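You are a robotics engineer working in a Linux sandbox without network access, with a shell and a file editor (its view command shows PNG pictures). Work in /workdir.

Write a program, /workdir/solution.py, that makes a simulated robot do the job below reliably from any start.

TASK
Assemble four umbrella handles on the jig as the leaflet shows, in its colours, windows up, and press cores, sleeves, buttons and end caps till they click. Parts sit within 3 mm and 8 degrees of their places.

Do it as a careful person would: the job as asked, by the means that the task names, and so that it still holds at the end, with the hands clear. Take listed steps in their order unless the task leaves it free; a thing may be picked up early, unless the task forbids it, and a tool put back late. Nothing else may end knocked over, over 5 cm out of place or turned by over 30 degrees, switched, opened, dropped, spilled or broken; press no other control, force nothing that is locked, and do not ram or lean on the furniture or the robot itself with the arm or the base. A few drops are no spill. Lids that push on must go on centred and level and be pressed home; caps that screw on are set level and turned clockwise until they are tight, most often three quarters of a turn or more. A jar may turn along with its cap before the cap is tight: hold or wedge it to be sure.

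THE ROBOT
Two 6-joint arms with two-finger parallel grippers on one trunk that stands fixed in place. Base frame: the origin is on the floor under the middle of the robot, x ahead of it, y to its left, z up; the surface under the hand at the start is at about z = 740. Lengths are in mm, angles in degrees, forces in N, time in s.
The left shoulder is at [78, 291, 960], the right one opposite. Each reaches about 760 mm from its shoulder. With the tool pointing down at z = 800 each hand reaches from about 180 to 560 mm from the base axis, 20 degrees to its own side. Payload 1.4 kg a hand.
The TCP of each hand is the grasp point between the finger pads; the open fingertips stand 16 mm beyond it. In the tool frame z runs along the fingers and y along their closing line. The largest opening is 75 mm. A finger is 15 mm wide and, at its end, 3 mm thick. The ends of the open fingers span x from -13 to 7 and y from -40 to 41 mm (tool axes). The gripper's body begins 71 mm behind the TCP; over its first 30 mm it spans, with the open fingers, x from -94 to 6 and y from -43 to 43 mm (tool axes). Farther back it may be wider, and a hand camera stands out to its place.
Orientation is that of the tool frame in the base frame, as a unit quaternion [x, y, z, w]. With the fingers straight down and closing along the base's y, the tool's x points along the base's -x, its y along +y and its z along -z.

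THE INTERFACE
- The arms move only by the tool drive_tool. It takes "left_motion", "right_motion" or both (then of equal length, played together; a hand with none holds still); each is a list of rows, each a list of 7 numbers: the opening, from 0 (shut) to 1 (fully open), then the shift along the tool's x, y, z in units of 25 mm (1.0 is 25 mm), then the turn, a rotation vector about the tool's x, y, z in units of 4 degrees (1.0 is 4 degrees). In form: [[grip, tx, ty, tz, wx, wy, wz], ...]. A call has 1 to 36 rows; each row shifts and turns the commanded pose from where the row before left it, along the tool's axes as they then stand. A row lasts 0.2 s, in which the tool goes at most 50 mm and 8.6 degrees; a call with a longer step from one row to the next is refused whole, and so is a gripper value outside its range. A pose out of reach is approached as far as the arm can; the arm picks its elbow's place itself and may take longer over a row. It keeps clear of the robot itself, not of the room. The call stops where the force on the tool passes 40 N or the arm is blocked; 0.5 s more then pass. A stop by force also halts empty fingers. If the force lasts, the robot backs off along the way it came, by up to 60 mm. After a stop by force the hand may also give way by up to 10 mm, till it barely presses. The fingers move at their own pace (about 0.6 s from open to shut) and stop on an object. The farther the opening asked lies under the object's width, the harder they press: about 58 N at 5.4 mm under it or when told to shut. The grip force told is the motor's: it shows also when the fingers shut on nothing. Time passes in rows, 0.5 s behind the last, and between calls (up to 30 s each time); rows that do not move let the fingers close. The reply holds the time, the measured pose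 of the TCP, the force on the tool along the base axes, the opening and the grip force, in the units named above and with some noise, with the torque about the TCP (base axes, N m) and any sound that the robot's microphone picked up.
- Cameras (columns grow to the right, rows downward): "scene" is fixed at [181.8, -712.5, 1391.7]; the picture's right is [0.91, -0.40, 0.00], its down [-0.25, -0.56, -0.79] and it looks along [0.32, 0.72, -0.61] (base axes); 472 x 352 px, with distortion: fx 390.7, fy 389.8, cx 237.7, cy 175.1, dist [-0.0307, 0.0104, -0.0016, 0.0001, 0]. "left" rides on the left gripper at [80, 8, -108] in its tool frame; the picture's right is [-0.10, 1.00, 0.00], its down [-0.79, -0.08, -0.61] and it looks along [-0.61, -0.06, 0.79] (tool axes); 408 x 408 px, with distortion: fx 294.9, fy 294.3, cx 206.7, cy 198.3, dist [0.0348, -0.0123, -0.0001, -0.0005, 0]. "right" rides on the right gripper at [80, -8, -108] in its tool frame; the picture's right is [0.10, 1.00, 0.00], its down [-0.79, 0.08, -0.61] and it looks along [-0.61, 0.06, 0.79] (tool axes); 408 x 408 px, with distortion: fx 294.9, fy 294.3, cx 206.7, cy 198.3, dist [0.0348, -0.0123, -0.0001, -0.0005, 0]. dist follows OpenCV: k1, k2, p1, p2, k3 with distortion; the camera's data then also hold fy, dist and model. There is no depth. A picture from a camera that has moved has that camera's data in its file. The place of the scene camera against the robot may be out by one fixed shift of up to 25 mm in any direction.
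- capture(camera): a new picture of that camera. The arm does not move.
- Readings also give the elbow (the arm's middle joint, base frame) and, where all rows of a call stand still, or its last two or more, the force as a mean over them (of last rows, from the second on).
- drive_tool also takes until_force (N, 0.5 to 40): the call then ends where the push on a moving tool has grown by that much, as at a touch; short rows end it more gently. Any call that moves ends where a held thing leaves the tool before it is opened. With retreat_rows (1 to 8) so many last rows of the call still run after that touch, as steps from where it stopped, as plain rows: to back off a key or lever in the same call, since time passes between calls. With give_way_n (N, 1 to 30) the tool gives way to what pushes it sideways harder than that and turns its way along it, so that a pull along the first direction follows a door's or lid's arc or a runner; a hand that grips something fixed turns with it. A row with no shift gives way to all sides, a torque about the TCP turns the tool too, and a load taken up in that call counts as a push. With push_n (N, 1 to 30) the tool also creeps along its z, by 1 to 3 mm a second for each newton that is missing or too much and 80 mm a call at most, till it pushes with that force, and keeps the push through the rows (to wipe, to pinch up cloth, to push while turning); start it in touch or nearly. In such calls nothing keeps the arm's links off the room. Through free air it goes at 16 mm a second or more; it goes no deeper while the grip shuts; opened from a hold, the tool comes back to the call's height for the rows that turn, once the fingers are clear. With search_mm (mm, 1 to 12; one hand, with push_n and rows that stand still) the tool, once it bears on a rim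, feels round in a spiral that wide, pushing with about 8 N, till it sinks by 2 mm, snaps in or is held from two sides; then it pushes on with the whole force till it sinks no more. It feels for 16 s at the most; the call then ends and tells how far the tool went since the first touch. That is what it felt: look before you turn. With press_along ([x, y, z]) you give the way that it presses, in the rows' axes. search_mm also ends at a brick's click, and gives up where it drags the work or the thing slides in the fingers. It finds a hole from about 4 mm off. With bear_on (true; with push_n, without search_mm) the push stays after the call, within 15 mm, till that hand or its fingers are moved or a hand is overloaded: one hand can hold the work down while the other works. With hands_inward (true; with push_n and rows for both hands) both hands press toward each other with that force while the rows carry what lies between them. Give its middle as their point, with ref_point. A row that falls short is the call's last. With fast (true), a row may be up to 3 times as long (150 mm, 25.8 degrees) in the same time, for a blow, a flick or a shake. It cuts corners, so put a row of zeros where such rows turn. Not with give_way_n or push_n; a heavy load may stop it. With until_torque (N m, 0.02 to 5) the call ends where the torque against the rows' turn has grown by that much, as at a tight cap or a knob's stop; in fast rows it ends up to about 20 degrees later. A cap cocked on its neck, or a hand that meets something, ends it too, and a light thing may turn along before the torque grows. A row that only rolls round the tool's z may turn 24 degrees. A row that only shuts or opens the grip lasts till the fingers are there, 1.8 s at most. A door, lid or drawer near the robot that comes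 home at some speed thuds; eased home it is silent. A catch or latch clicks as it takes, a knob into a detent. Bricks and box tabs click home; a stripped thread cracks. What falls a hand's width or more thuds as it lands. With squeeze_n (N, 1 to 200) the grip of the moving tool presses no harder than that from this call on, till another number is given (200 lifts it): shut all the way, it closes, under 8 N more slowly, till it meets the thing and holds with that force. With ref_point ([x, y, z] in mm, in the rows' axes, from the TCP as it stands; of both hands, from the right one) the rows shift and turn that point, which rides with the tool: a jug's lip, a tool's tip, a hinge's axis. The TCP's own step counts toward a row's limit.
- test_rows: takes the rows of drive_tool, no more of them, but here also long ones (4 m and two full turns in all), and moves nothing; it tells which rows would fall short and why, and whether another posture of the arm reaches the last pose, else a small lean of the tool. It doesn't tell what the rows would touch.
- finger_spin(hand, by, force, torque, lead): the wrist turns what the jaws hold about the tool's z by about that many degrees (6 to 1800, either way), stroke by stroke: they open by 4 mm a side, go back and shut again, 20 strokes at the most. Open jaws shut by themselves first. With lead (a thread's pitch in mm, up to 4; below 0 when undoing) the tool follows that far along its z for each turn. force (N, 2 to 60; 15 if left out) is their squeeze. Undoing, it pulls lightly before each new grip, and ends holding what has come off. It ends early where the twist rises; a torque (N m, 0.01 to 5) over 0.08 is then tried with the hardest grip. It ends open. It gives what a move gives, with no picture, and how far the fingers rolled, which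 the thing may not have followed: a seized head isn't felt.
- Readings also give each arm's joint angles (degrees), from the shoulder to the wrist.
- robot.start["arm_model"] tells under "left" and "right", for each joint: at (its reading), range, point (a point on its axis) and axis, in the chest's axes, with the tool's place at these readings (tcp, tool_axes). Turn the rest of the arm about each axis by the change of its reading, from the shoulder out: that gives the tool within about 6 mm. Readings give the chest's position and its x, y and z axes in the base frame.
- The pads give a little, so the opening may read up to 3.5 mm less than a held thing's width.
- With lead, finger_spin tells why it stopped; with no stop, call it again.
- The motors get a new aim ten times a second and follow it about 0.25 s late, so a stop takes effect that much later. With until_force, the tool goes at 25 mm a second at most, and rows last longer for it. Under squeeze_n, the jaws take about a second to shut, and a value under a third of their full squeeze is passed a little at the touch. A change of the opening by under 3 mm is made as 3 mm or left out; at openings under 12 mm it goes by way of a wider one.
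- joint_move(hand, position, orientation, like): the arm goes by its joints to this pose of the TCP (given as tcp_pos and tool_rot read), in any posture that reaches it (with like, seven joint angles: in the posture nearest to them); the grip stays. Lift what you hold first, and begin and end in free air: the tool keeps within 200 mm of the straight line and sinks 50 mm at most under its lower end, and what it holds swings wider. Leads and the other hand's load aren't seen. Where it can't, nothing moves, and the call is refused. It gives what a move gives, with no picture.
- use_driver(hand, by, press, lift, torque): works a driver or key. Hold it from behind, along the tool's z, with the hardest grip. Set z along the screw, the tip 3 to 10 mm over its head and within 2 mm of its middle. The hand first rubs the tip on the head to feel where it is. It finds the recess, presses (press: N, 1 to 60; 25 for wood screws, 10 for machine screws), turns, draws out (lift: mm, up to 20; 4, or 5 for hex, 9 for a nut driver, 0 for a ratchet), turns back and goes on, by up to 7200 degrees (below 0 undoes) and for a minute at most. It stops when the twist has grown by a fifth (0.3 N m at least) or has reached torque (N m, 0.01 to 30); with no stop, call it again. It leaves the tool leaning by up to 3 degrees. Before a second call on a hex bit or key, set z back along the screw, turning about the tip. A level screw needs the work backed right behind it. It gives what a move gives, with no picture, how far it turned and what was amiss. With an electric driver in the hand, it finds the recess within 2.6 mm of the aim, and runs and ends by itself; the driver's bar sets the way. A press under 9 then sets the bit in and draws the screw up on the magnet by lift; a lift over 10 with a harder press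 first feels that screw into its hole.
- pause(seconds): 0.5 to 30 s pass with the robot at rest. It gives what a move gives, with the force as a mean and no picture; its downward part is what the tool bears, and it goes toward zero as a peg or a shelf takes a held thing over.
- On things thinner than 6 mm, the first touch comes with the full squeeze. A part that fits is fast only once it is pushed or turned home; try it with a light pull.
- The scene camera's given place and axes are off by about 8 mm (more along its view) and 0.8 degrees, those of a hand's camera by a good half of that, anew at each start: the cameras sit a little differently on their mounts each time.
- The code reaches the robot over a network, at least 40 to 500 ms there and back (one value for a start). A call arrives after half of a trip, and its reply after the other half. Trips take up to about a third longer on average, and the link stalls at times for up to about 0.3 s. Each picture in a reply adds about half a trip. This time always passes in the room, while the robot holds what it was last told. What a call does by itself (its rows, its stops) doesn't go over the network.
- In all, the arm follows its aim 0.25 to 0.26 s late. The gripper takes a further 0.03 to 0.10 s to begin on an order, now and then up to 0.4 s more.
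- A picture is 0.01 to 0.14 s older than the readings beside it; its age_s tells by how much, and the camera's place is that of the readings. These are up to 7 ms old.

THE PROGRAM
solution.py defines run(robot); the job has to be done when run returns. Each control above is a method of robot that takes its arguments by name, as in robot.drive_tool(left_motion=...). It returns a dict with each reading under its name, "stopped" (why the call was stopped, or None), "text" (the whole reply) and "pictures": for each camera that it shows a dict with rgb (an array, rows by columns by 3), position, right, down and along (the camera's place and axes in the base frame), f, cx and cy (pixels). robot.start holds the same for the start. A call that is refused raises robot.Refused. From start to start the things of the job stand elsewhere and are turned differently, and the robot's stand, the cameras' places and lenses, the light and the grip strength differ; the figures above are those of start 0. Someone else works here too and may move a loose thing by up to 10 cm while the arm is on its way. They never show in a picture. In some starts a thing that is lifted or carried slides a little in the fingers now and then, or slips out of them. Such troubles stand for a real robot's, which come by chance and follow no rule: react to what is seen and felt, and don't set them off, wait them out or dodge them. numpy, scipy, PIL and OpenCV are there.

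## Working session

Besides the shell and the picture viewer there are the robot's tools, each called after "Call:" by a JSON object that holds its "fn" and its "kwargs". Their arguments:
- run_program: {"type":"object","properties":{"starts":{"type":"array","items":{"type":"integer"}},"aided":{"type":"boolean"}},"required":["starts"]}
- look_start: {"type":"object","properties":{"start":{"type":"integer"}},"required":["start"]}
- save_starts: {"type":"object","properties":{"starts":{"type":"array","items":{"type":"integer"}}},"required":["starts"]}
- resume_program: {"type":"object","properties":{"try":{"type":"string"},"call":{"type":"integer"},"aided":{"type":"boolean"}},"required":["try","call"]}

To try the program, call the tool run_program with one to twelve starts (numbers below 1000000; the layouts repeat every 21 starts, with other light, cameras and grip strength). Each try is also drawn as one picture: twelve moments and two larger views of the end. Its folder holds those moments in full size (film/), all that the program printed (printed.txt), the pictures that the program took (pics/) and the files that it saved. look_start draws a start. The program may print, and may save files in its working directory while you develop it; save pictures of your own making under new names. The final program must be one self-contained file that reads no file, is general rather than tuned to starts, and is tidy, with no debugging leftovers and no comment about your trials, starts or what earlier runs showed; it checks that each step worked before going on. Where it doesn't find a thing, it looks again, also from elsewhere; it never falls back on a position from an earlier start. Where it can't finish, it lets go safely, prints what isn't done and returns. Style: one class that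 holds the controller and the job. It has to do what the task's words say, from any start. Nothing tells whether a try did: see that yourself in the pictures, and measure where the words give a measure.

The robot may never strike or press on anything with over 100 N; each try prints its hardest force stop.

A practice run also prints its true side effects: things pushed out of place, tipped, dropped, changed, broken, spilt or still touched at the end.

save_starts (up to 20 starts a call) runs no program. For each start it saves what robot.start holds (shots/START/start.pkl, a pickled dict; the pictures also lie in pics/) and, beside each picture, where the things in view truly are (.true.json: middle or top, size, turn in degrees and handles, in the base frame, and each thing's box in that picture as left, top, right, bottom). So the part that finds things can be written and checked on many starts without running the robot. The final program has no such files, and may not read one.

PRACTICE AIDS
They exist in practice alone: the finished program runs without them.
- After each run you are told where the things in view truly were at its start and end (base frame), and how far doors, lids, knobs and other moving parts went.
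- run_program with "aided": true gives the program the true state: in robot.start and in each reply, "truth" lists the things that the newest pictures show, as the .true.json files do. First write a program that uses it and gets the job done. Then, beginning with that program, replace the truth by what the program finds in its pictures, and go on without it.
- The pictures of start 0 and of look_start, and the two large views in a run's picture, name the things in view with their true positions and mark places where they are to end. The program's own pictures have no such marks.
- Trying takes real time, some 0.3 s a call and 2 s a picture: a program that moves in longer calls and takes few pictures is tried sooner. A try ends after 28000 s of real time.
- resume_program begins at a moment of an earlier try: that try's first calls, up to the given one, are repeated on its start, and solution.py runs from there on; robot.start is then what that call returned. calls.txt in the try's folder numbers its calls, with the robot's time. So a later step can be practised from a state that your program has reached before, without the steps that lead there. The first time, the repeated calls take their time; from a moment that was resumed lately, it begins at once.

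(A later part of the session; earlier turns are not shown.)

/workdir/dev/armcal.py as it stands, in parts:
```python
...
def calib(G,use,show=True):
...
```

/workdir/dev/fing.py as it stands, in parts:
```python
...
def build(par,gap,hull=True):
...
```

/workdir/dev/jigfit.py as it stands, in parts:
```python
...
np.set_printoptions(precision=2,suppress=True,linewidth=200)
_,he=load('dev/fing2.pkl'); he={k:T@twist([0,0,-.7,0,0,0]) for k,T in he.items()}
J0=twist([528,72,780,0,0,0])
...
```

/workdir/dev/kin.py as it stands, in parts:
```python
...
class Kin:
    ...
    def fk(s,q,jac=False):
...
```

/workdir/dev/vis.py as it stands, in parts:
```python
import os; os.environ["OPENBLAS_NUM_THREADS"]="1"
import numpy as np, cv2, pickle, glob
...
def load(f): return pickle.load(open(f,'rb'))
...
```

View /workdir/tmp/a.png

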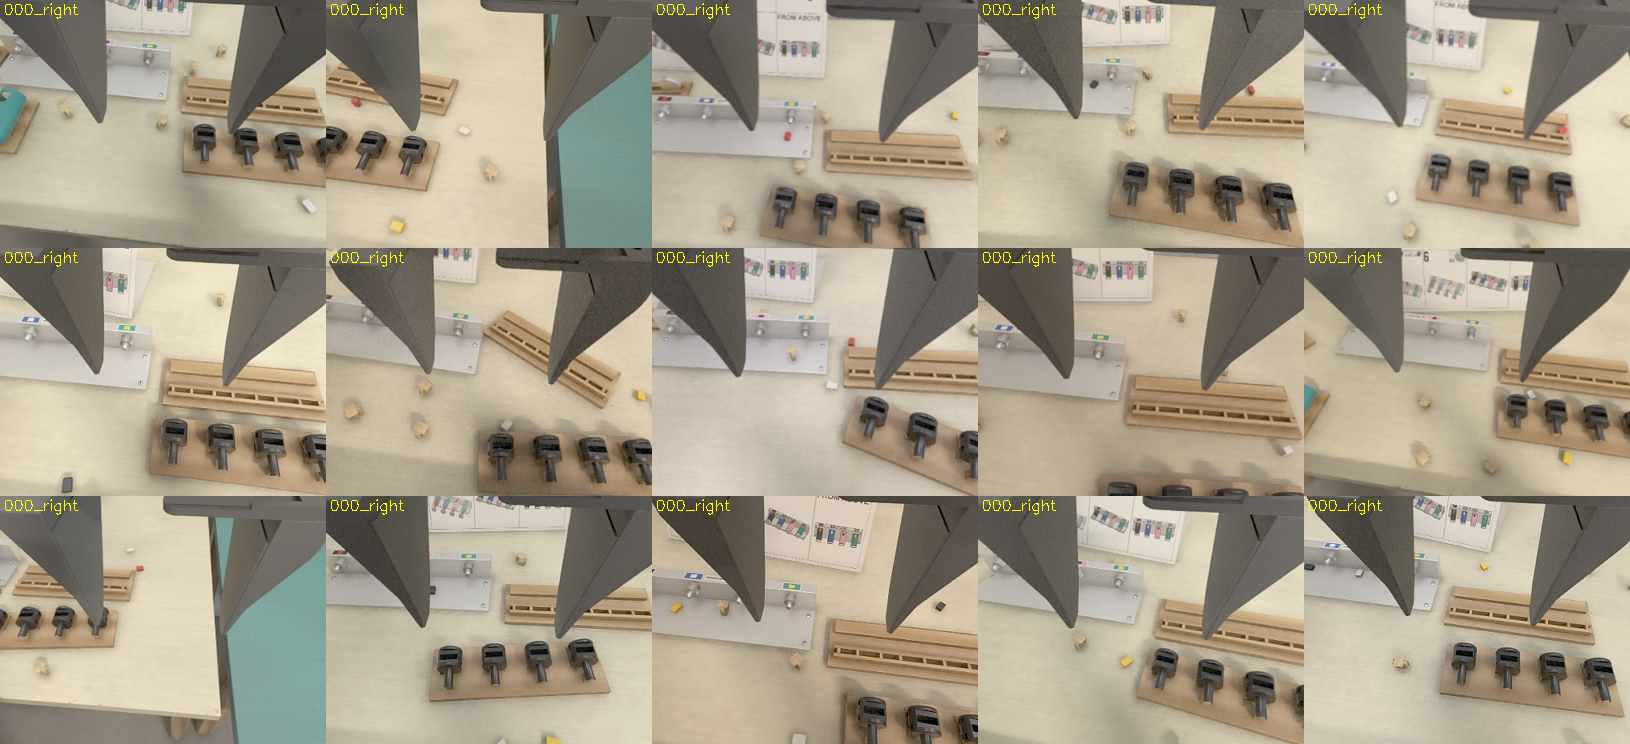

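```bash
cd /workdir; python - <<'E'
import sys;sys.path.insert(0,'dev')
import pickle,numpy as np
from kin import *
np.set_printoptions(precision=3,suppress=True,linewidth=200)
for s in (0,7):
  st=pickle.load(open(f'shots/{s}/start.pkl','rb'))
  print([k for k in st], st['chest position'],st['chest axes'])
  for h in('left','right'):
    m=st['arm_model'][h]; k=Kin(m)
    p,R,J,P=k.fk(np.zeros(6),True)
    print(h,k.rng.tolist()); print(np.c_[P,J[3:].T]); print(p,R.ravel())
E
```

```text
['stopped', 'text', 'time_s', 'left_tcp_pos', 'left_tool_rot', 'left_force', 'left_wrist_torque', 'left_finger_gap', 'left_grasp_force', 'left_joint angles', 'left_elbow', 'right_tcp_pos', 'right_tool_rot', 'right_force', 'right_wrist_torque', 'right_finger_gap', 'right_grasp_force', 'right_joint angles', 'right_elbow', 'chest position', 'chest axes', 'pictures', 'arm_model'] [-0.1, -0.1, 960.0] [[1.0, 0.0, 0.0], [0.0, 1.0, 0.0], [0.0, 0.0, 1.0]]
left [[-148.0, 173.0], [-88.0, 118.0], [2.0, 175.0], [-88.0, 88.0], [2.0, 178.0], [-118.0, 118.0]]
[[  60.     300.     919.1      0.       0.      -1.   ]
 [  80.036  299.971  960.       0.       1.       0.   ]
 [  79.974  299.994 1223.977    0.       1.       0.   ]
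 [  19.896  299.927 1468.977    0.       1.       0.   ]
 [ -19.564  300.01  1542.97    -1.       0.      -0.   ]
 [  19.927  264.703 1542.965   -0.       1.       0.   ]]
[  63.91   133.654 1542.974] [ 1. -0. -0. -0. -0. -1.  0.  1. -0.]
right [[-148.0, 173.0], [-88.0, 118.0], [2.0, 175.0], [-88.0, 88.0], [2.0, 178.0], [-118.0, 118.0]]
[[  60.    -300.     919.1      0.       0.       1.   ]
 [  79.969 -300.007  960.       0.       1.       0.   ]
 [  79.956 -299.967 1224.019    0.       1.       0.   ]
 [  20.017 -299.947 1469.053    0.       1.       0.   ]
 [ -19.509 -299.927 1542.972    1.      -0.      -0.   ]
 [  20.039 -264.542 1543.027    0.       1.       0.   ]]
[  64.031 -133.555 1543.053] [ 1.  0.  0. -0.  0.  1.  0. -1.  0.]
['stopped', 'text', 'time_s', 'left_tcp_pos', 'left_tool_rot', 'left_force', 'left_wrist_torque', 'left_finger_gap', 'left_grasp_force', 'left_joint angles', 'left_elbow', 'right_tcp_pos', 'right_tool_rot', 'right_force', 'right_wrist_torque', 'right_finger_gap', 'right_grasp_force', 'right_joint angles', 'right_elbow', 'chest position', 'chest axes', 'pictures', 'arm_model'] [-0.1, -0.2, 960.1] [[1.0, 0.0, 0.0], [0.0, 1.0, 0.0], [0.0, 0.0, 1.0]]
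left [[-148.0, 173.0], [-88.0, 118.0], [2.0, 175.0], [-88.0, 88.0], [2.0, 178.0], [-118.0, 118.0]]
[[  60.     300.     919.1      0.       0.      -1.   ]
 [  79.972  299.932  960.       0.       1.       0.   ]
 [  80.043  300.011 1224.007    0.       1.       0.   ]
 [  20.059  299.968 1469.007    0.       1.       0.   ]
 [ -19.373  300.004 1543.001   -1.       0.       0.   ]
 [  20.093  264.688 1543.046    0.       1.       0.   ]]
[  64.064  133.704 1543.013] [ 1.  0. -0. -0. -0. -1. -0.  1. -0.]
right [[-148.0, 173.0], [-88.0, 118.0], [2.0, 175.0], [-88.0, 88.0], [2.0, 178.0], [-118.0, 118.0]]
[[  60.    -300.     919.1      0.       0.       1.   ]
 [  80.011 -299.943  960.      -0.       1.       0.   ]
 [  79.98  -299.931 1223.983   -0.       1.       0.   ]
 [  19.98  -299.968 1468.994   -0.       1.       0.   ]
 [ -19.539 -299.997 1542.988    1.       0.       0.   ]
 [  19.949 -264.689 1542.973   -0.       1.       0.   ]]
[  63.946 -133.753 1542.964] [ 1.  0. -0.  0.  0.  1.  0. -1.  0.]
```

```bash
cd /workdir; cat > tmp/c1.py <<'E'
import sys;sys.path.insert(0,'dev')
from armcal import *
D=load('dev/cal.pkl')
G=[d for d in D if d['Q']>.65 and '/010' not in d['f']]
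print(len(G))
for use in (dict(b=1.),dict(b=1.,c=1.,he=3)):
    x,pred,E=calib(G,use)
for d,e in zip(G,E):
    if 'start0/' in d['f'] and 'back' in d['f']: print(d['f'][-22:],d['q'],d['dev'],e)
E
time python tmp/c1.py
```

```text
207
{'b': 1.0} jig [526.29  76.89 778.    -0.11   0.08   1.29] pitch 79.89605031443945 c [-0.  0.  0.  0. -0.  0.] b [-0.36 -0.06 -0.   -0.05 -0.2  -0.12]
 rms tool [1.31 1.43 1.21 0.11 0.3  0.25]
   ('0', 'left') [-1.29  0.61 -0.09  0.21 -0.96 -1.29] [ 0.15  0.1   0.4  -0.18  0.11 -0.05] [ 0.  0.  0.  0.  0. -0.]
   ('0', 'right') [ 0.93  0.27 -0.07 -3.38  0.44 -0.91] [-1.7   0.84 -1.72  0.14  0.22 -0.09] [ 0.  0.  0. -0. -0.  0.]
   ('21', 'left') [-1.36  0.77 -0.2   0.21 -1.18 -1.4 ] [ 0.23  0.01  0.51 -0.15  0.08 -0.02] [-0.  0.  0.  0. -0. -0.]
   ('21', 'right') [ 1.01  0.42 -0.1  -3.3   0.43 -0.88] [-0.96  0.64 -1.22  0.14  0.26 -0.07] [-0.  0.  0. -0. -0.  0.]
   ('42', 'left') [-1.36  0.7  -0.19  0.27 -1.05 -1.38] [ 0.34  0.01  0.3  -0.24  0.1  -0.02] [-0.  0.  0.  0.  0. -0.]
   ('42', 'right') [ 0.99  0.31 -0.09 -3.42  0.37 -0.95] [-2.99  0.22 -1.32  0.02  0.19 -0.06] [ 0.  0.  0. -0. -0.  0.]
{'b': 1.0, 'c': 1.0, 'he': 3} jig [521.3   70.21 781.84  -0.02   0.35   0.5 ] pitch 78.2004520247454 c [-0.    0.02 -0.02  0.15 -1.39  0.05] b [-0.37 -0.05  0.02 -0.04 -0.25 -0.14]
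 rms tool [1.85 1.8  2.63 0.3  0.31 0.27]
   ('0', 'left') [-0.15  0.34  0.    0.17 -0.43 -0.52] [ 1.85  0.12 -0.43 -0.59 -0.12 -0.47] [-0.  0.  0.  0.  0. -0.]
   ('0', 'right') [ 0.4   0.05 -0.32 -1.85 -0.07 -0.28] [-0.37 -0.09 -2.68  0.26  1.28  0.17] [-0.  0. -0. -0.  0.  0.]
   ('21', 'left') [-0.21  0.43 -0.04  0.22 -0.49 -0.59] [ 2.57  0.19 -0.79 -0.74 -0.15 -0.47] [-0.  0.  0.  0. -0. -0.]
   ('21', 'right') [ 0.36  0.09 -0.26 -1.8  -0.16 -0.33] [-0.7  -1.2  -2.56  0.2   1.29  0.2 ] [-0.  0. -0. -0.  0.  0.]
   ('42', 'left') [-0.22  0.45 -0.04  0.25 -0.38 -0.58] [ 2.6   0.24 -0.32 -0.82 -0.09 -0.47] [-0.  0.  0.  0. -0. -0.]
   ('42', 'right') [ 0.39  0.06 -0.3  -1.95 -0.15 -0.33] [-2.29 -1.09 -2.26  0.14  1.21  0.23] [ 0.  0. -0. -0. -0.  0.]
cap_028_right_back.pkl [38.92 62.68 32.1  70.3  94.05 13.99] [-0.07  1.66 -1.66  0.33 -0.5  -0.59] [-1.81 -1.19  2.39  0.08  0.15  0.16]
cap_029_right_back.pkl [38.85 64.09 29.21 70.91 93.86 14.03] [-0.    0.25  1.23 -0.28 -0.32 -0.64] [-3.81 -3.6   3.2   0.04  0.13  0.4 ]
cap_030_right_back.pkl [38.69 62.74 31.64 70.72 93.81 13.78] [ 0.15  1.6  -1.2  -0.09 -0.26 -0.38] [-1.98 -1.41  2.49  0.09  0.08  0.19]
cap_031_right_back.pkl [38.73 66.03 31.86 70.06 93.8  13.81] [ 0.11 -1.68 -1.42  0.57 -0.25 -0.41] [-1.86 -1.95  2.35  0.11  0.4   0.2 ]
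cap_032_right_back.pkl [38.66 65.32 32.13 70.02 93.81 13.77] [ 0.18 -0.98 -1.69  0.61 -0.26 -0.38] [-1.5  -0.78  2.03  0.07  0.18  0.07]
cap_033_right_back.pkl [38.8  65.18 31.29 70.01 93.84 13.86] [ 0.05 -0.83 -0.85  0.61 -0.29 -0.46] [-2.39 -2.92  2.54  0.08  0.16  0.25]
cap_034_right_back.pkl [38.79 65.27 30.92 70.11 93.87 13.84] [ 0.06 -0.93 -0.48  0.52 -0.32 -0.44] [-2.22 -2.52  2.44  0.08  0.11  0.25]
cap_035_right_back.pkl [38.8  65.2  28.86 71.79 93.86 13.84] [ 0.05 -0.86  1.58 -1.17 -0.31 -0.44] [-3.67 -2.59  2.66  0.06  0.12  0.3 ]
cap_036_right_back.pkl [38.74 65.23 30.19 71.07 92.67 13.8 ] [ 0.11 -0.89  0.25 -0.44  0.88 -0.41] [-3.3  -2.66  2.24  0.29  0.02  0.17]
cap_037_right_back.pkl [38.88 65.22 28.78 71.49 94.23 13.88] [-0.04 -0.88  1.66 -0.86 -0.69 -0.49] [-4.3  -3.86  3.18  0.02  0.1   0.44]
cap_038_right_back.pkl [38.76 65.21 29.82 71.17 93.97 12.93] [ 0.09 -0.87  0.62 -0.54 -0.42  0.46] [-3.27 -1.81  2.4   0.07  0.06  0.42]
cap_039_right_back.pkl [38.8  65.41 29.4  71.39 94.01 14.21] [ 0.04 -1.07  1.04 -0.76 -0.46 -0.81] [-3.22 -2.6   2.44  0.01  0.05  0.3 ]
real	4m9.019s
user	4m8.794s
sys	0m0.140s
```

```bash
mkdir -p /workdir/src; cd /workdir
cat > src/a_geom.py <<'E'
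"""Assembles four umbrella handles on the jig: cores, catches, sleeves, buttons, end caps.

Lengths are in mm and angles in degrees.  A pose is a 4 x 4 matrix.  The frame of the jig and of
every part has x along the pegs toward the jig's wall and z up, as the part sits when assembled.
"""
from itertools import product
from types import SimpleNamespace as Record

import cv2
import numpy as np
from numpy.linalg import inv, norm
from scipy.spatial import ConvexHull
from scipy.spatial.transform import Rotation

# ---------------------------------------------------------------------------------- poses


def frame(rotation=None, position=(0, 0, 0)):
    pose = np.eye(4)
    pose[:3, 3] = position
    if rotation is not None:
        pose[:3, :3] = rotation
    return pose


def twist(vector):
    """The pose for a shift (three numbers) and a rotation vector (three more)."""
    return frame(cv2.Rodrigues(np.radians(np.array(vector[3:], float)))[0], vector[:3])


def untwist(pose):
    return np.r_[pose[:3, 3], Rotation.from_matrix(pose[:3, :3]).as_rotvec(degrees=True)]


def shift(x=0., y=0., z=0.):
    return frame(position=(x, y, z))


def turn(axis, angle):
    return twist(np.r_[0, 0, 0, np.eye(3)['xyz'.index(axis)] * angle])


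def apply(pose, points):
    """Points under a pose, or under each of a stack of poses."""
    moved = np.asarray(points, float) @ np.swapaxes(pose[..., :3, :3], -1, -2)
    return moved + (pose[:3, 3] if pose.ndim == 2 else pose[..., None, :3, 3])


def unit(vectors):
    return vectors / (norm(vectors, axis=-1, keepdims=True) + 1e-12)


def skew(v):
    return np.array([[0, -v[2], v[1]], [v[2], 0, -v[0]], [-v[1], v[0], 0]])


def adjoint(pose):
    """Takes a small twist about the axes of `pose` to the same twist in its parent frame."""
    rotation = pose[:3, :3]
    return np.block([[rotation, np.radians(skew(pose[:3, 3]) @ rotation)], [np.zeros((3, 3)), rotation]])


def spread(shifts, turns):
    """The covariance of a twist with these standard deviations."""
    return np.diag(np.r_[np.broadcast_to(shifts, 3), np.broadcast_to(turns, 3)].astype(float) ** 2)


# ---------------------------------------------------------------------------------- arms

MIRROR = {'right': np.ones((4, 4)), 'left': np.outer([1, -1, 1, 1], [1, -1, 1, 1])}
AXES = np.array([[0, 0, 1], [0, 1, 0], [0, 1, 0], [0, 1, 0], [1, 0, 0], [0, 1, 0]], float)
PIVOTS = np.array([[60, -300, 960], [80, -300, 960], [80, -300, 1224], [20, -300, 1469],
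                   [20, -300, 1543], [20, -300, 1543]], float)
TOOL_AT_ZERO = frame([[1, 0, 0], [0, 0, 1], [0, -1, 0]], (64, -133.7, 1543))
LOWEST_JOINTS = np.array([-70, -60, 36, -84, 20, -113])
HIGHEST_JOINTS = np.array([100, 110, 168, 84, 160, 113])
DOWN = turn('y', 180)


def forward(hand, joints):
    """The tool's pose, and its twist (in its own axes) for a degree of each joint."""
    pose, axes, pivots = np.eye(4), [], []
    for axis, pivot, angle in zip(AXES, PIVOTS, joints):
        axes.append(pose[:3, :3] @ axis)
        pivots.append(apply(pose, pivot))
        rotation = cv2.Rodrigues(axis * np.radians(angle))[0]
        pose = pose @ frame(rotation, pivot - rotation @ pivot)
    pose = pose @ TOOL_AT_ZERO
    shifts = np.radians(np.cross(axes, pose[:3, 3] - pivots)) @ pose[:3, :3]
    signs = MIRROR[hand][0, :3]
    jacobian = np.c_[shifts * signs, np.array(axes) @ pose[:3, :3] * signs * signs[1]].T
    return pose * MIRROR[hand], jacobian


def inverse(hand, poses):
    """The joint angles for tool poses, and how many degrees they stay inside their limits."""
    poses = poses * MIRROR[hand]
    x, y, z, tip = (poses[..., :3, i] for i in range(4))
    wrist = tip - 44 * x - 166.3 * z - PIVOTS[0]
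    heading = np.arctan2(wrist[..., 1], wrist[..., 0])
    across = np.stack([-np.sin(heading), np.cos(heading), 0 * heading], -1)
    slope = np.arctan2(np.cos(heading) * z[..., 0] + np.sin(heading) * z[..., 1], z[..., 2])
    slope = (slope + np.pi / 2) % (2 * np.pi) - np.pi / 2
    out = np.hypot(wrist[..., 0], wrist[..., 1]) - 20 - 74 * np.sin(slope)
    up = wrist[..., 2] - 74 * np.cos(slope)
    upper, fore, kink = 264, np.hypot(60, 245), np.arctan2(60, 245)
    bend = np.arccos(np.clip((out ** 2 + up ** 2 - upper ** 2 - fore ** 2) / (2 * upper * fore), -1, 1))
    shoulder = np.arctan2(out, up) - np.arctan2(fore * np.sin(bend), upper + fore * np.cos(bend))
    joints = np.degrees(np.stack([
        heading, shoulder, bend + kink, slope - shoulder - bend - kink,
        np.arccos(np.clip((across * z).sum(-1), -1, 1)),
        np.arctan2((across * x).sum(-1), (across * y).sum(-1))], -1))
    return joints, np.minimum(joints - LOWEST_JOINTS, HIGHEST_JOINTS - joints).min(-1)


E
cat > src/b_vision.py <<'E'
# ---------------------------------------------------------------------------------- shapes
# A shape holds sample points of its edges (place, direction, radius, weight; a radius makes the
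# point an outline of a round face) and the convex solids that it hides things with.


def line(start, end, step=2.5, weight=1., radius=0.):
    start, end = np.array(start, float), np.array(end, float)
    length = norm(end - start)
    count = max(1, int(length / step + .5))
    trim = min(.7, length / 4)
    along = trim + (np.arange(count)[:, None] + .5) / count * (length - 2 * trim)
    rest = np.tile(np.r_[(end - start) / length, radius, weight], (count, 1))
    return np.c_[start + along * (end - start) / length, rest]


def path(corners, **options):
    return np.vstack([line(a, b, **options) for a, b in zip(corners, corners[1:])])


def rectangle(x0, x1, y0, y1, z, **options):
    return path([(x0, y0, z), (x1, y0, z), (x1, y1, z), (x0, y1, z), (x0, y0, z)], **options)


def arc(x, radius, y=0., z=0., start=0., end=360., count=36, weight=1.):
    """Points of a circle round a line along x; angles count from z toward y."""
    angle = np.radians(start + (np.arange(count) + .5) / count * (end - start))
    sin, cos, one = np.sin(angle), np.cos(angle), np.ones(count)
    return np.c_[x * one, y + radius * sin, z + radius * cos, 0 * one, cos, -sin, 0 * one, weight * one]


def flanks(start, end, radius, **options):
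    return np.vstack([line(start, end, radius=side * radius, **options) for side in (-1, 1)])


def block(x0, x1, y0, y1, z0, z1):
    return np.array(list(product((x0, x1), (y0, y1), (z0, z1))), float)


def block_edges(x0, x1, y0, y1, z0, z1, **options):
    posts = [line((x, y, z0), (x, y, z1), **options) for x in (x0, x1) for y in (y0, y1)]
    return np.vstack(posts + [rectangle(x0, x1, y0, y1, z, **options) for z in (z0, z1)])


def drum(x0, x1, radius, y=0.):
    return np.vstack([arc(x, radius, y, count=16)[:, :3] for x in (x0, x1)])


def shape(edges, solids):
    planes = np.tile([0., 0, 0, -1], (len(solids), 20, 1))
    for row, solid in zip(planes, solids):
        faces = np.unique(np.round(ConvexHull(solid).equations, 3) + 0., axis=0)
        row[:len(faces)] = faces
    return Record(edges=np.vstack(edges), planes=planes, solids=solids)


def combine(placed):
    """One shape from (pose, shape) pairs."""
    edges = [np.c_[apply(pose, s.edges[:, :3]), s.edges[:, 3:6] @ pose[:3, :3].T, s.edges[:, 6:]]
             for pose, s in placed]
    return Record(edges=np.vstack(edges), planes=np.vstack([s.planes @ inv(pose) for pose, s in placed]),
                  solids=[apply(pose, solid) for pose, s in placed for solid in s.solids])


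# ---------------------------------------------------------------------------------- pictures


def project(lens, points):
    depth = np.maximum(points[..., 2], 1.)
    x, y = points[..., 0] / depth, points[..., 1] / depth
    k1, k2, p1, p2 = lens['dist'][:4]
    r2 = np.minimum(x * x + y * y, 2.)
    gain = 1 + r2 * (k1 + r2 * k2)
    return np.stack([lens['cx'] + lens['f'] * (x * gain + 2 * p1 * x * y + p2 * (r2 + 2 * x * x)),
                     lens['cy'] + lens['fy'] * (y * gain + 2 * p2 * x * y + p1 * (r2 + 2 * y * y))], -1)


def rays(lens, pixels):
    matrix = np.array([[lens['f'], 0, lens['cx']], [0, lens['fy'], lens['cy']], [0, 0, 1]])
    flat = cv2.undistortPoints(np.array(pixels, float).reshape(-1, 1, 2), matrix, np.array(lens['dist'], float))
    return np.c_[flat[:, 0], np.ones(len(flat))]


def sample(image, pixels, method=cv2.INTER_LINEAR):
    return cv2.remap(image, pixels.astype(np.float32), None, method, borderMode=cv2.BORDER_REPLICATE)


def prepare(picture):
    """A picture ready for edge work: colour contrast boosted, and the gradients' moments."""
    rgb = picture['rgb'].astype(np.float32)
    rgb *= 170 / max(np.percentile(rgb[::4, ::4, 1], 85), 30)
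    mix = np.array([[.3, .5, .2], [1.1, -1.1, 0], [.5, .5, -1]], np.float32)
    image = cv2.GaussianBlur(cv2.transform(rgb, mix), (0, 0), .6)
    dx, dy = (cv2.Sobel(image, -1, *order, scale=.125) for order in ((1, 0), (0, 1)))
    total = np.ones((1, 3), np.float32)
    xx, xy, yy = (cv2.transform(a, total) for a in (dx * dx, dx * dy, dy * dy))
    size = np.sqrt(xx + yy)
    gain = 1 / ((size + 1e-3) * (size + 4))
    return Record(lens=picture, rgb=rgb, fine=cv2.resize(image, None, fx=2, fy=2, interpolation=cv2.INTER_CUBIC),
                  slant=cv2.merge([(xx - yy) * gain, 2 * xy * gain]), blockers=np.zeros((0, 20, 4)))


def hidden(points, planes, margin):
    """Which points the solids hide from the camera; both are in the camera's frame."""
    slope = (points @ planes[..., :3].reshape(-1, 3).T).reshape(len(points), *planes.shape[:2]).astype(np.float32)
    cross = (margin - planes[..., 3]).astype(np.float32) / np.where(np.abs(slope) < 1e-6, np.float32(1e-6), slope)
    enter = np.where(slope < -1e-6, cross, 0).max(2)
    leave = np.where(slope >= -1e-6, cross, 1).min(2)
    return (np.maximum(enter, 0) < np.minimum(leave, 1)).any(1)


def visible(view, pose, model, blockers=None):
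    """The model's edge points that the camera can see, with their numbers."""
    edges = model.edges.copy()
    sight = edges[:, :3] - inv(pose)[:3, 3]
    sight -= edges[:, 3:6] * (sight * edges[:, 3:6]).sum(1, keepdims=True)
    lean = np.clip(edges[:, 6:7] / norm(sight, axis=1, keepdims=True), -1, 1)
    edges[:, :3] += edges[:, 6:7] * (np.sqrt(1 - lean ** 2) * unit(np.cross(edges[:, 3:6], sight)) - lean * unit(sight))
    points = apply(pose, edges[:, :3])
    pixels = project(view.lens, points)
    seen = (points[:, 2] > 20) & (pixels > 3).all(1) & (pixels < np.array(view.rgb.shape[1::-1]) - 4).all(1)
    for planes, margin in ((view.blockers, 1.2), (blockers, .6), (model.planes @ inv(pose), -.25)):
        if planes is not None and len(planes) and seen.any():
            seen[seen] = ~hidden(points[seen], planes, margin)
    return edges[seen], np.flatnonzero(seen)


def outline(view, pose, edges):
    """The pixels of edge points, their normals, and how far a twist of the pose moves them."""
    points = apply(pose, edges[:, :3])
    pixels = project(view.lens, points)
    tangent = unit(project(view.lens, points + .2 * edges[:, 3:6] @ pose[:3, :3].T) - pixels)
    normal = np.c_[-tangent[:, 1], tangent[:, 0]]
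    depth = points[:, 2:]
    pull = np.c_[normal, -(normal * points[:, :2]).sum(1, keepdims=True) / depth] @ pose[:3, :3]
    pull *= view.lens['f'] / depth
    return pixels, normal, np.c_[pull, np.radians(np.cross(edges[:, :3], pull))]


def match(view, pixels, normal, width):
    """The offset of the likeliest picture edge along each normal, and how distinct it is."""
    steps = np.arange(-2.5 * width - 1.5, 2.5 * width + 1.6, .5)
    places = 2 * (pixels[:, None] + steps[:, None] * normal[:, None]) + .5
    tangent = normal[:, None, ::-1] * [1, -1]
    profile = sum(sample(view.fine, places + side * tangent) for side in (-2.4, 0, 2.4)) / 3
    strength = norm(profile[:, 2:] - profile[:, :-2], axis=2)
    before, middle, after = strength[:, :-2], strength[:, 1:-1], strength[:, 2:]
    score = (middle >= before) * (middle > after) * (middle > 1.8) * np.sqrt(middle)
    score = score * np.exp(-.5 * (steps[2:-2] / width) ** 2)
    best = np.arange(len(pixels)), score.argmax(1)
    a, b, c = before[best], middle[best], after[best]
    offset = steps[2:-2][best[1]] + .25 * (a - c) / np.minimum(a - 2 * b + c, -1e-6)
    found = score[best] > 0
    return np.where(found, offset, 0), found * b * b / (b * b + 20)


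def best_slide(view, pixels, normal, weight, reach):
    """The shift in the picture, up to `reach` pixels, that lays the points best on its edges."""
    steps = np.linspace(-reach, reach, 2 * int(reach / 1.3) + 3)
    slides = np.stack(np.meshgrid(steps, steps), -1).reshape(-1, 2)
    keep = slice(None, None, 1 + len(pixels) // 150)
    slant = sample(view.slant, pixels[keep, None] + slides)
    nx, ny = normal[keep, :1], normal[keep, 1:]
    score = weight[keep] @ np.maximum(slant[..., 0] * (nx * nx - ny * ny) + slant[..., 1] * 2 * nx * ny, 0)
    return slides[np.argmax(score * np.exp(-.15 * (slides ** 2).sum(1) / reach ** 2))]


def fit(view, model, guess, covariance, blockers=None, reach=0., widths=(3, 2, 1.4, 1, 1), start=None):
    """Fits a model's edges to a picture.  Poses are in the camera's frame.

    Gives the pose, the information that the picture adds on it, the share of the edges that
    agree with the picture, and their number.
    """
    prior, pose = inv(covariance), guess if start is None else start
    for index, width in enumerate(widths):
        if index in (0, 2, len(widths) - 1):
            edges = visible(view, pose, model, blockers)[0]
        if len(edges) < 8:
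            return Record(pose=guess, information=np.zeros((6, 6)), quality=0., support=0.)
        pixels, normal, jacobian = outline(view, pose, edges)
        slide = best_slide(view, pixels, normal, edges[:, 7], reach) if reach and not index else np.zeros(2)
        offset, distinct = match(view, pixels + slide, normal, width)
        error, residual, pull = offset + normal @ slide, offset, untwist(inv(pose) @ guess)
        for _ in range(3):
            weight = edges[:, 7] * distinct / (1 + (2 * residual / width) ** 2) / (.7 * width) ** 2
            information = jacobian.T @ (jacobian * weight[:, None])
            step = np.linalg.solve(information + prior, jacobian.T @ (weight * error) + prior @ pull)
            residual = error - jacobian @ step
        pose = pose @ twist(step)
    support = float(edges[:, 7] @ (distinct * np.exp(-.5 * (residual / .8) ** 2)))
    return Record(pose=pose, information=information, quality=support / edges[:, 7].sum(), support=support)


E
cat > build.py <<'E'
import glob,sys
src=''.join(open(f).read() for f in sorted(glob.glob('/workdir/src/[a-z]_*.py')))
open('/workdir/dev/prog.py','w').write(src.rstrip()+'\n')
if 'final' in sys.argv: open('/workdir/solution.py','w').write(src.rstrip()+'\n')
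E
python build.py; python - <<'E'
import sys;sys.path.insert(0,'dev')
from prog import *
import pickle,kin
st=pickle.load(open('shots/0/start.pkl','rb'))
np.set_printoptions(precision=2,suppress=True,linewidth=200)
rng=np.random.default_rng(0)
for h in('left','right'):
    k=kin.Kin(st['arm_model'][h])
    for i in range(3):
        q=np.array([20,40,80,40,90,0])+rng.uniform(-40,40,6)
        T,J=forward(h,q);p,R=k.fk(q)
        Jn=np.stack([untwist(inv(T)@forward(h,q+e*1e-3)[0])/1e-3 for e in np.eye(6)],1)
        print(h,untwist(inv(T)@frame(R,p)),inverse(h,T)[0]-q,np.abs(J-Jn).max())
    q=np.array(st[h+'_joint angles'])[kin.IDX]; print(forward(h,q)[0][:3,3]-st[h+'_tcp_pos'])
T=twist([10,20,30,10,40,-20]);v=np.array([1,2,3,.1,.2,.3])*1e-2
print(untwist(T@twist(v)@inv(T))*100,adjoint(T)@v*100)
E
```

```text
left [-0.07 -0.02  0.03  0.01 -0.    0.  ] [ 0. -0.  0. -0.  0. -0.] 9.193246135597022e-05
left [ 0.03  0.01 -0.03  0.   -0.01  0.  ] [-0. -0. -0.  0.  0. -0.] 4.146415714867402e-05
left [-0.04  0.02  0.03  0.   -0.    0.  ] [-0.  0.  0.  0. -0. -0.] 6.19228210734235e-05
[-0.24 -0.09  0.12]
right [ 0.03 -0.08 -0.    0.01  0.   -0.01] [ 0.  0. -0.  0.  0. -0.] 9.418007313932719e-05
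right [ 0.03 -0.03  0.05  0.    0.   -0.  ] [-0. -0.  0. -0.  0. -0.] 3.490803093286754e-05
right [ 0.03 -0.03  0.02  0.01  0.   -0.  ] [-0. -0.  0.  0. -0. -0.] 6.604368223017687e-05
[0.01 0.15 0.04]
[3.26 0.92 1.59 0.32 0.08 0.17] [3.26 0.92 1.59 0.32 0.08 0.17]
```

```bash
cd /workdir; cat > src/c_models.py <<'E'
# ---------------------------------------------------------------------------------- the things

TABLE, PEG_HEIGHT, PITCH = 740., 783., 78.
PEGS = PITCH * np.array([1.5, .5, -.5, -1.5])
SLEEVES = ('black', 'blue', 'pink', 'teal')
BUTTONS = ('red', 'white', 'black', 'yellow')


def finger_shape(gap):
    """The fingers' edges, and the hand as it hides things from its camera, in the tool's frame."""
    edges, solids = [], [block(-94, 8, -48, 48, -100, -56), block(-94, 8, -gap / 2 - 26, gap / 2 + 26, -72, -54)]
    for side in (-1, 1):
        def corners(*points):
            return [(x, side * (gap / 2 + y), z) for x, y, z in points]
        edges.append(path(corners((5.85, 2.83, 15.7), (6.05, 7.45, -11.17), (6.2, 17.88, -36.47)), step=2))
        edges.append(line(*corners((5.8, .1, 15.76), (5.8, 1.7, 15.76)), step=.5))
        if gap > 40:
            edges.append(path(corners((4, 0, 15.9), (-5, 0, 15.9), (-17.24, .04, 2.5), (-28.97, .8, -10.6),
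                                      (-43.2, 1.8, -26.2))))
        for cuts in (((16, -5, 2.8), (-11, -29.5, 7.5)), ((-11, -29.5, 7.5), (-48, -68, 23), (-60, -94, 23))):
            solids.append(np.array(corners(*[(x, y, z) for z, back, thick in cuts for x in (back, 6) for y in (0, thick)])))
    return shape(edges, solids)


def jig_shape(half=155.5, thick=16.9, top=13.6, plate=-33., front=-72.3, lx=8.97, lh=5.63, lw=13.38, ih=3.45, iw=4.75,
              collar=8.72, cl=13.6, pin=4.76, pl=23.7, er=3.56, sy=145.8, s1=-62.4, s2=-12.5, sr=4.17):
    edges = [line((x, -half, z), (x, half, z), step=7, weight=weight)
             for x, z, weight in ((0, top, .5), (thick, top, .5), (front, plate, .5), (0, plate, .2))]
    solids = [block(0, thick, -half, half, plate, top), block(front, thick, -half, half, plate - 8, plate)]
    for side in (-1, 1):
        y = side * half
        edges.append(path([(thick, y, top), (0, y, top), (0, y, plate), (front, y, plate)], step=4))
        for x in (s1, s2):
            screw = arc(plate, sr, side * sy, x, count=10, weight=.5)
            edges.append(screw[:, [2, 1, 0, 5, 4, 3, 6, 7]])
    for y in PEGS:
        edges += [rectangle(lx - lh, lx + lh, y - lw, y + lw, top), rectangle(lx - ih, lx + ih, y - iw, y + iw, top),
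                  flanks((-cl, y, 0), (0, y, 0), collar, step=3.3), flanks((-pl, y, 0), (-cl, y, 0), pin, step=3.3),
                  arc(-cl, collar, y, count=14, weight=.5), arc(-pl, er, y, count=8, weight=.5)]
        solids += [drum(-cl, 0, collar, y), drum(-pl, -cl, pin, y)]
    return shape(edges, solids)


def core_shape(front=27., back=-1.5, radius=17., stem=5.5, tail=-27., flat=12., f0=1.5, f1=21., fw=12., s0=7.5, s1=15.5,
               sw=11.5, rim=16.5, brim=16.8):
    edges = [flanks((back, 0, 0), (front - 1, 0, 0), radius, step=2), flanks((tail, 0, 0), (back, 0, 0), stem, step=2),
             arc(front, rim), arc(back, brim), arc(tail, stem, count=14),
             rectangle(s0, s1, -sw, sw, flat, step=2, weight=.7), rectangle(f0, f1, -fw, fw, flat, step=2, weight=.4)]
    body = drum(f0, f1, radius)
    body[:, 2] = np.minimum(body[:, 2], flat)
    return shape(edges, [body, drum(back, f0, radius), drum(f1, front, rim), drum(tail, back, stem)])


def sleeve_shape(front=42., back=-37., radius=19.6, rim=19.3, brim=18.8, boss=10., tail=-42., w0=17., w1=36., ww=7.,
                 bulge=19.8):
    angle, sill = np.degrees(np.arcsin(ww / radius)), np.sqrt(radius ** 2 - ww ** 2)
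    edges = [flanks((back + 2, 0, 0), (front - 1, 0, 0), bulge, step=3.5), arc(front, rim), arc(back, brim, weight=.6),
             arc(tail, boss, count=20, weight=.6), flanks((tail, 0, 0), (back, 0, 0), boss, weight=.6)]
    edges += [arc(x, radius, start=-.7 * angle, end=.7 * angle, count=8) for x in (w0, w1)]
    edges += [line((w0 + 2, y, sill), (w1 - 2, y, sill), step=1.3) for y in (-ww, ww)]
    return shape(edges, [drum(back, front, brim), drum(tail, back, boss)])


def cap_shape(front=6.5, back=-5.8, radius=20., rim=19.8, brim=19.):
    edges = [flanks((back + 1, 0, 0), (front, 0, 0), radius, step=1.5), arc(front, rim, count=48), arc(back, brim, count=48)]
    return shape(edges, [np.vstack([drum(front, front, rim), drum(back, back, brim)])])


def rounded_square(half, low, high, lower, upper):
    """Corners (y, z) of a square whose lower and upper corners are rounded."""
    corners = []
    for y, z, radius, start in ((half, high, upper, 0), (half, low, lower, 90), (-half, low, lower, 180), (-half, high, upper, 270)):
        centre = np.array([y, z]) - radius * np.sign([y, z])
        corners += [centre + radius * np.array([np.sin(a), np.cos(a)]) for a in np.radians(start + np.arange(4) * 30)]
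    return np.array(corners + corners[:1])


def catch_shape(thick=3.2, half=11.5, low=-13., high=10.5, lower=7., upper=6., ih=7.5, il=-9., iu=8., ir=3.5, hx=8.5, hy=6.,
                top=13., under=10.5):
    outer, inner = rounded_square(half, low, high, lower, upper), rounded_square(ih, il, iu, ir, 2)
    edges = [path([(x, y, z) for y, z in ring], step=2.2, weight=weight)
             for x in (-thick, thick) for ring, weight in ((outer, 1), (inner, .6))]
    edges += [rectangle(-hx, hx, -hy, hy, top, step=1.5), rectangle(-hx, hx, -hy, hy, under, step=1.5, weight=.6)]
    solids = [np.array([(x, y, z) for x in (-thick, thick) for y, z in (*outer[i:i + 3], *inner[i:i + 3])]) for i in range(0, 16, 2)]
    return shape(edges, solids + [block(-hx, hx, -hy, hy, under, top)])


def button_shape(hx=8.3, hy=5.9, hz=4.):
    return shape([block_edges(-hx, hx, -hy, hy, -hz, hz, step=1.3)], [block(-hx, hx, -hy, hy, -hz, hz)])


E
cat > dev/dv.py <<'E'
import os; os.environ["OPENBLAS_NUM_THREADS"]="1"
import sys,pickle,glob,inspect,time
from prog import *
cv2.setNumThreads(1)
np.set_printoptions(precision=2,suppress=True,linewidth=200)
def load(f): return pickle.load(open(f,'rb'))
def campose(p): return frame(Rotation.from_matrix(np.c_[p['right'],p['down'],p['along']]).as_matrix(),p['position'])
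NOM={'right':twist([80.37,-8.28,-107.76,-30.58,-27.75,81.13]),'left':twist([78.79,7.66,-107.94,-28.45,-31.37,91.8])}
def draw(v,items,s=2,gamma=True,crop=None,size=None):
    im=v.lens['rgb'][:,:,::-1]
    if gamma: im=(255*(im/255.)**.6).astype(np.uint8)
    im=cv2.resize(np.ascontiguousarray(im),None,fx=s,fy=s,interpolation=cv2.INTER_CUBIC)
    for it in items:
        T,m=it[:2]; col=it[2] if len(it)>2 else (0,255,0)
        e=visible(v,T,m,it[3] if len(it)>3 else None)[0]
        for u in project(v.lens,apply(T,e[:,:3])): cv2.circle(im,tuple(np.round(((u+.5)*s-.5)*16).astype(int)),11,col,-1,cv2.LINE_AA,4)
    if size:
        c=project(v.lens,items[0][0][:3,3]) if crop is None else np.array(crop)
        im=cv2.getRectSubPix(im,(size,size),tuple(map(float,c*s)))
    return np.ascontiguousarray(im[::-1,::-1])
def grid(ims,cols):
    H=max(i.shape[0] for i in ims);W=max(i.shape[1] for i in ims);o=np.zeros((H*((len(ims)+cols-1)//cols),W*cols,3),np.uint8)
    for k,i in enumerate(ims): o[k//cols*H:k//cols*H+i.shape[0],k%cols*W:k%cols*W+i.shape[1]]=i
    return o
def label(im,t): cv2.putText(im,t,(3,13),0,.45,(0,0,0),3); cv2.putText(im,t,(3,13),0,.45,(0,255,255),1); return im
def shapefit(items,build,fixed=(),widths=(2,1.5,1,1,1),sd=1.,par=None):
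    """items: dict(v,T,T0,cov,[blk]); optimises poses T and the keyword parameters of build"""
    p0={k:v.default for k,v in inspect.signature(build).parameters.items()}; p0.update(par or {}); par=dict(p0); names=[k for k in par if k not in fixed]; N=len(names)
    for w in widths:
        m=build(**par); ms=[build(**{**par,k:par[k]+1e-3}) for k in names]
        H=np.eye(N)/sd**2; g=np.array([p0[k]-par[k] for k in names])/sd**2; back=[]; allr=[]
        for d in items:
            v,T=d['v'],d['T']; e,ix=visible(v,T,m,d.get('blk'))
            if len(e)<8: continue
            u,n,Jp=outline(v,T,e); r,q=match(v,u,n,w); Js=[]
            for m2 in ms:
                if len(m2.edges)!=len(m.edges): Js.append(0*r); continue
                de=(m2.edges-m.edges)[ix]/1e-3; dirn=(e[:,:3]-m.edges[ix,:3])/np.where(e[:,6:7]==0,1,e[:,6:7])
                Js.append((Jp[:,:3]*(de[:,:3]+dirn*de[:,6:7])).sum(1))
            Js=np.stack(Js,1); ww=e[:,7]*q/(1+(2*r/w)**2)/(.7*w)**2; I=inv(d['cov'])
            A=Jp.T@(Jp*ww[:,None])+I; B=Jp.T@(Js*ww[:,None]); b=Jp.T@(ww*r)+I@untwist(inv(T)@d['T0'])
            H+=Js.T@(Js*ww[:,None])-B.T@inv(A)@B; g+=Js.T@(ww*r)-B.T@inv(A)@b; back.append((d,A,B,b)); allr.append(np.c_[ix,r,q])
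            d['Q']=e[:,7]@(q*np.exp(-.5*(r/.8)**2))/e[:,7].sum()
        s=np.linalg.solve(H,g)
        for k,x in zip(names,s): par[k]+=x
        for d,A,B,b in back: d['T']=d['T']@twist(np.linalg.solve(A,b-B@s))
    print(', '.join('%s=%.2f'%(k,par[k]) for k in par)); print('  sd',np.sqrt(np.diag(inv(H)))); print('  Q',np.array([d.get('Q',0) for d in items]))
    return par,np.vstack(allr)
E
python build.py; cat > tmp/m1.py <<'E'
import sys;sys.path.insert(0,'dev')
from dv import *
he={k:T@shift(z=-.7) for k,T in load('dev/fing2.pkl')[1].items()}
off={'right':[.5,.05,-.3,-1.85,0,-.3],'left':[-.15,.35,0,.17,-.43,-.5]}; ex={'right':twist([0,0,0,.26,1.28,.17]),'left':twist([0,0,0,-.6,-.12,-.47])}
truth=[]
import json
for f in sorted(glob.glob('runs/006_start0/cap*')):
    for t in load(f)['truth'] or []:
        if not any(t['name']==o['name'] and norm(np.subtract(t['centre'],o['centre']))<3 for o in truth): truth.append(t)
for t in truth:
    if 'cap' in t['name'].split(): print(t)
B=dict(core=core_shape,catch=catch_shape,button=button_shape,sleeve=sleeve_shape,cap=cap_shape); M={k:b() for k,b in B.items()}
items={k:[] for k in B}
for f in sorted(glob.glob('runs/006_start0/cap*')):
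    d=load(f);h=d['cam'];v=prepare(d['pic']); C=he['0',h]
    v.blockers=finger_shape(d['r'][h+'_finger_gap']).planes@inv(C)
    q=inverse(h,campose(d['pic'])@inv(NOM[h]))[0]; W=C@inv(forward(h,q+off[h])[0]@ex[h])
    for t in d['truth']:
        k=t['name'].split()[-1]; yaw=t['yaw']+(180 if k in('core','sleeve','cap') else 0)
        T=W@shift(*t['centre'])@turn('z',yaw); u=project(v.lens,T[:3,3])
        if T[2,3]>(230 if k in('catch','button') else 280) or T[2,3]<50 or u.min()<20 or u.max()>388: continue
        if len(visible(v,T,M[k])[0])<.3*len(M[k].edges): continue
        cov=spread([5,5,3],[1.5,1.5,3 if k!='cap' else 30])
        best=max((fit(v,M[k],T,cov,reach=16,start=T@turn('z',a)) for a in((0,) if k!='cap' else range(-50,50,10))),key=lambda r:r.quality)
        items[k].append(dict(v=v,T=best.pose,T0=T,cov=cov,f=f,Q=best.quality))
for k in B:
    print(k,np.array([d['Q'] for d in items[k]]))
    print(np.array([untwist(inv(d['T0'])@d['T']) for d in items[k]][:6]))
pickle.dump(items,open('tmp/items.pkl','wb'))
E
time python tmp/m1.py
```

```text
core [0.61 0.59 0.64 0.59 0.72 0.62 0.59 0.28 0.28 0.22 0.35 0.29 0.46]
[[ 4.89  0.51  1.01 -0.33  3.03 -0.09]
 [ 4.75  0.36  0.71 -1.25  3.42 -0.08]
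 [ 6.73 -0.52 -5.05  0.61  1.91 -0.7 ]
 [ 6.14  1.44 -2.81 -0.73  2.99  0.33]
 [ 5.62  0.76 -4.36 -0.83  3.22  0.36]
 [ 3.64  3.72  6.6   0.57  2.39 -0.54]]
catch [0.56 0.65 0.66 0.71 0.61 0.68 0.56 0.67 0.66 0.56 0.63 0.51 0.59 0.71 0.67]
[[-4.89  5.48  0.27 -0.17  1.56 -1.79]
 [-3.04  7.71  2.   -0.6   0.48 -0.55]
 [-3.34  9.3   1.13 -1.13  0.53  1.16]
 [-5.37  6.18  0.52  0.19  0.61  1.6 ]
 [-5.04 -0.52 -7.55  0.4   0.27 -2.02]
 [-4.44  4.94 -0.98  0.01 -2.1   0.13]]
button [0.59 0.9  0.73 0.65 0.75 0.66 0.41 0.61 0.65 0.79 0.77 0.7  0.49 0.65 0.74 0.73 0.67 0.8 ]
[[-6.45 -2.22 -3.6  -0.54 -1.11 -0.7 ]
 [ 4.09  0.67 -0.88  0.57  0.23 -0.96]
 [-8.96 -1.7  -6.55  0.46 -0.76 -1.01]
 [-9.08  2.12 -3.11  1.98  0.11  0.81]
 [-9.51 -0.67 -7.04 -0.11 -0.3  -0.47]
 [-8.28  0.67 -7.92 -1.86 -0.25 -0.71]]
sleeve [0.43 0.76 0.76 0.63 0.59 0.7  0.56 0.77 0.64 0.71]
[[-3.3   0.84 -3.78  0.1  -0.38 -0.03]
 [-2.83  0.64 -2.29  1.35  1.48  1.7 ]
 [-1.73 -0.57 -5.88  0.77 -0.66  2.06]
 [-4.46  4.49 -5.66  1.57  0.17  0.69]
 [-5.37  1.01 -1.73 -0.68 -1.46 -0.91]
 [-2.59  3.75 -6.42  0.08  0.33  1.57]]
cap []
[]
real	0m2.755s
user	0m1.605s
sys	0m1.137s
```

```bash
cd /workdir; cat > tmp/m2.py <<'E'
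import sys;sys.path.insert(0,'dev')
from dv import *
for f in sorted(glob.glob('runs/006_start0/cap*_cap.pkl'))[:2]: print([(t['name'],t['centre'],t['yaw'],t['tilt']) for t in load(f)['truth'] if 'cap' in t['name']], len(load(f)['truth']))
items=load('tmp/items.pkl'); B=dict(core=core_shape,catch=catch_shape,button=button_shape,sleeve=sleeve_shape)
fx=dict(core=('front','tail'),catch=('top','low','half'),button=('hx',),sleeve=('front','tail'))
ims=[];P={}
for k in B:
    it=[d for d in items[k] if d['Q']>.5]; print(k)
    for d in it: d['cov']=spread(8,1.5)
    P[k],r=shapefit(it,B[k],fixed=fx[k],widths=(2,2,1.5,1.5,1,1,1,1)); m=B[k](**P[k])
    s={'core':2.6,'catch':4.5,'button':4.5,'sleeve':2}[k]
    if k!='button': ims+=[draw(d['v'],[(d['T'],m)],s,size=320) for d in sorted(it,key=lambda d:d['T'][2,3])[:5]]
cv2.imwrite('tmp/a.png',grid(ims,5))
E
time python tmp/m2.py
```

```text
[] 16
[] 16
core
front=27.00, back=-2.00, radius=17.16, stem=5.82, tail=-27.00, flat=12.07, f0=2.53, f1=21.81, fw=12.96, s0=8.00, s1=16.42, sw=12.62, rim=16.73, brim=17.02
  sd [0.07 0.05 0.03 0.18 0.12 0.11 0.09 0.09 0.09 0.09 0.13 0.11]
  Q [0.74 0.76 0.82 0.76 0.83 0.84 0.81]
catch
thick=3.30, half=11.50, low=-13.00, high=10.73, lower=8.79, upper=4.86, ih=7.66, il=-9.62, iu=9.71, ir=4.37, hx=8.56, hy=6.25, top=13.00, under=11.49
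  sd [0.04 0.31 0.33 0.52 0.08 0.23 0.29 0.49 0.06 0.04 0.13]
  Q [0.59 0.7  0.72 0.71 0.73 0.68 0.54 0.73 0.75 0.58 0.75 0.5  0.62 0.77 0.68]
button
hx=8.30, hy=5.54, hz=3.54
  sd [0.03 0.06]
  Q [0.8  0.92 0.8  0.76 0.73 0.75 0.87 0.86 0.95 0.86 0.73 0.66 0.74 0.9  0.89 0.86]
sleeve
front=42.00, back=-35.60, radius=18.83, rim=19.45, brim=19.15, boss=8.56, tail=-42.00, w0=17.24, w1=35.51, ww=6.78, bulge=19.76
  sd [0.14 0.17 0.12 0.14 0.15 0.12 0.11 0.04 0.05]
  Q [0.78 0.78 0.7  0.73 0.86 0.68 0.86 0.61 0.83]
real	0m3.199s
user	0m2.565s
sys	0m0.600s
```

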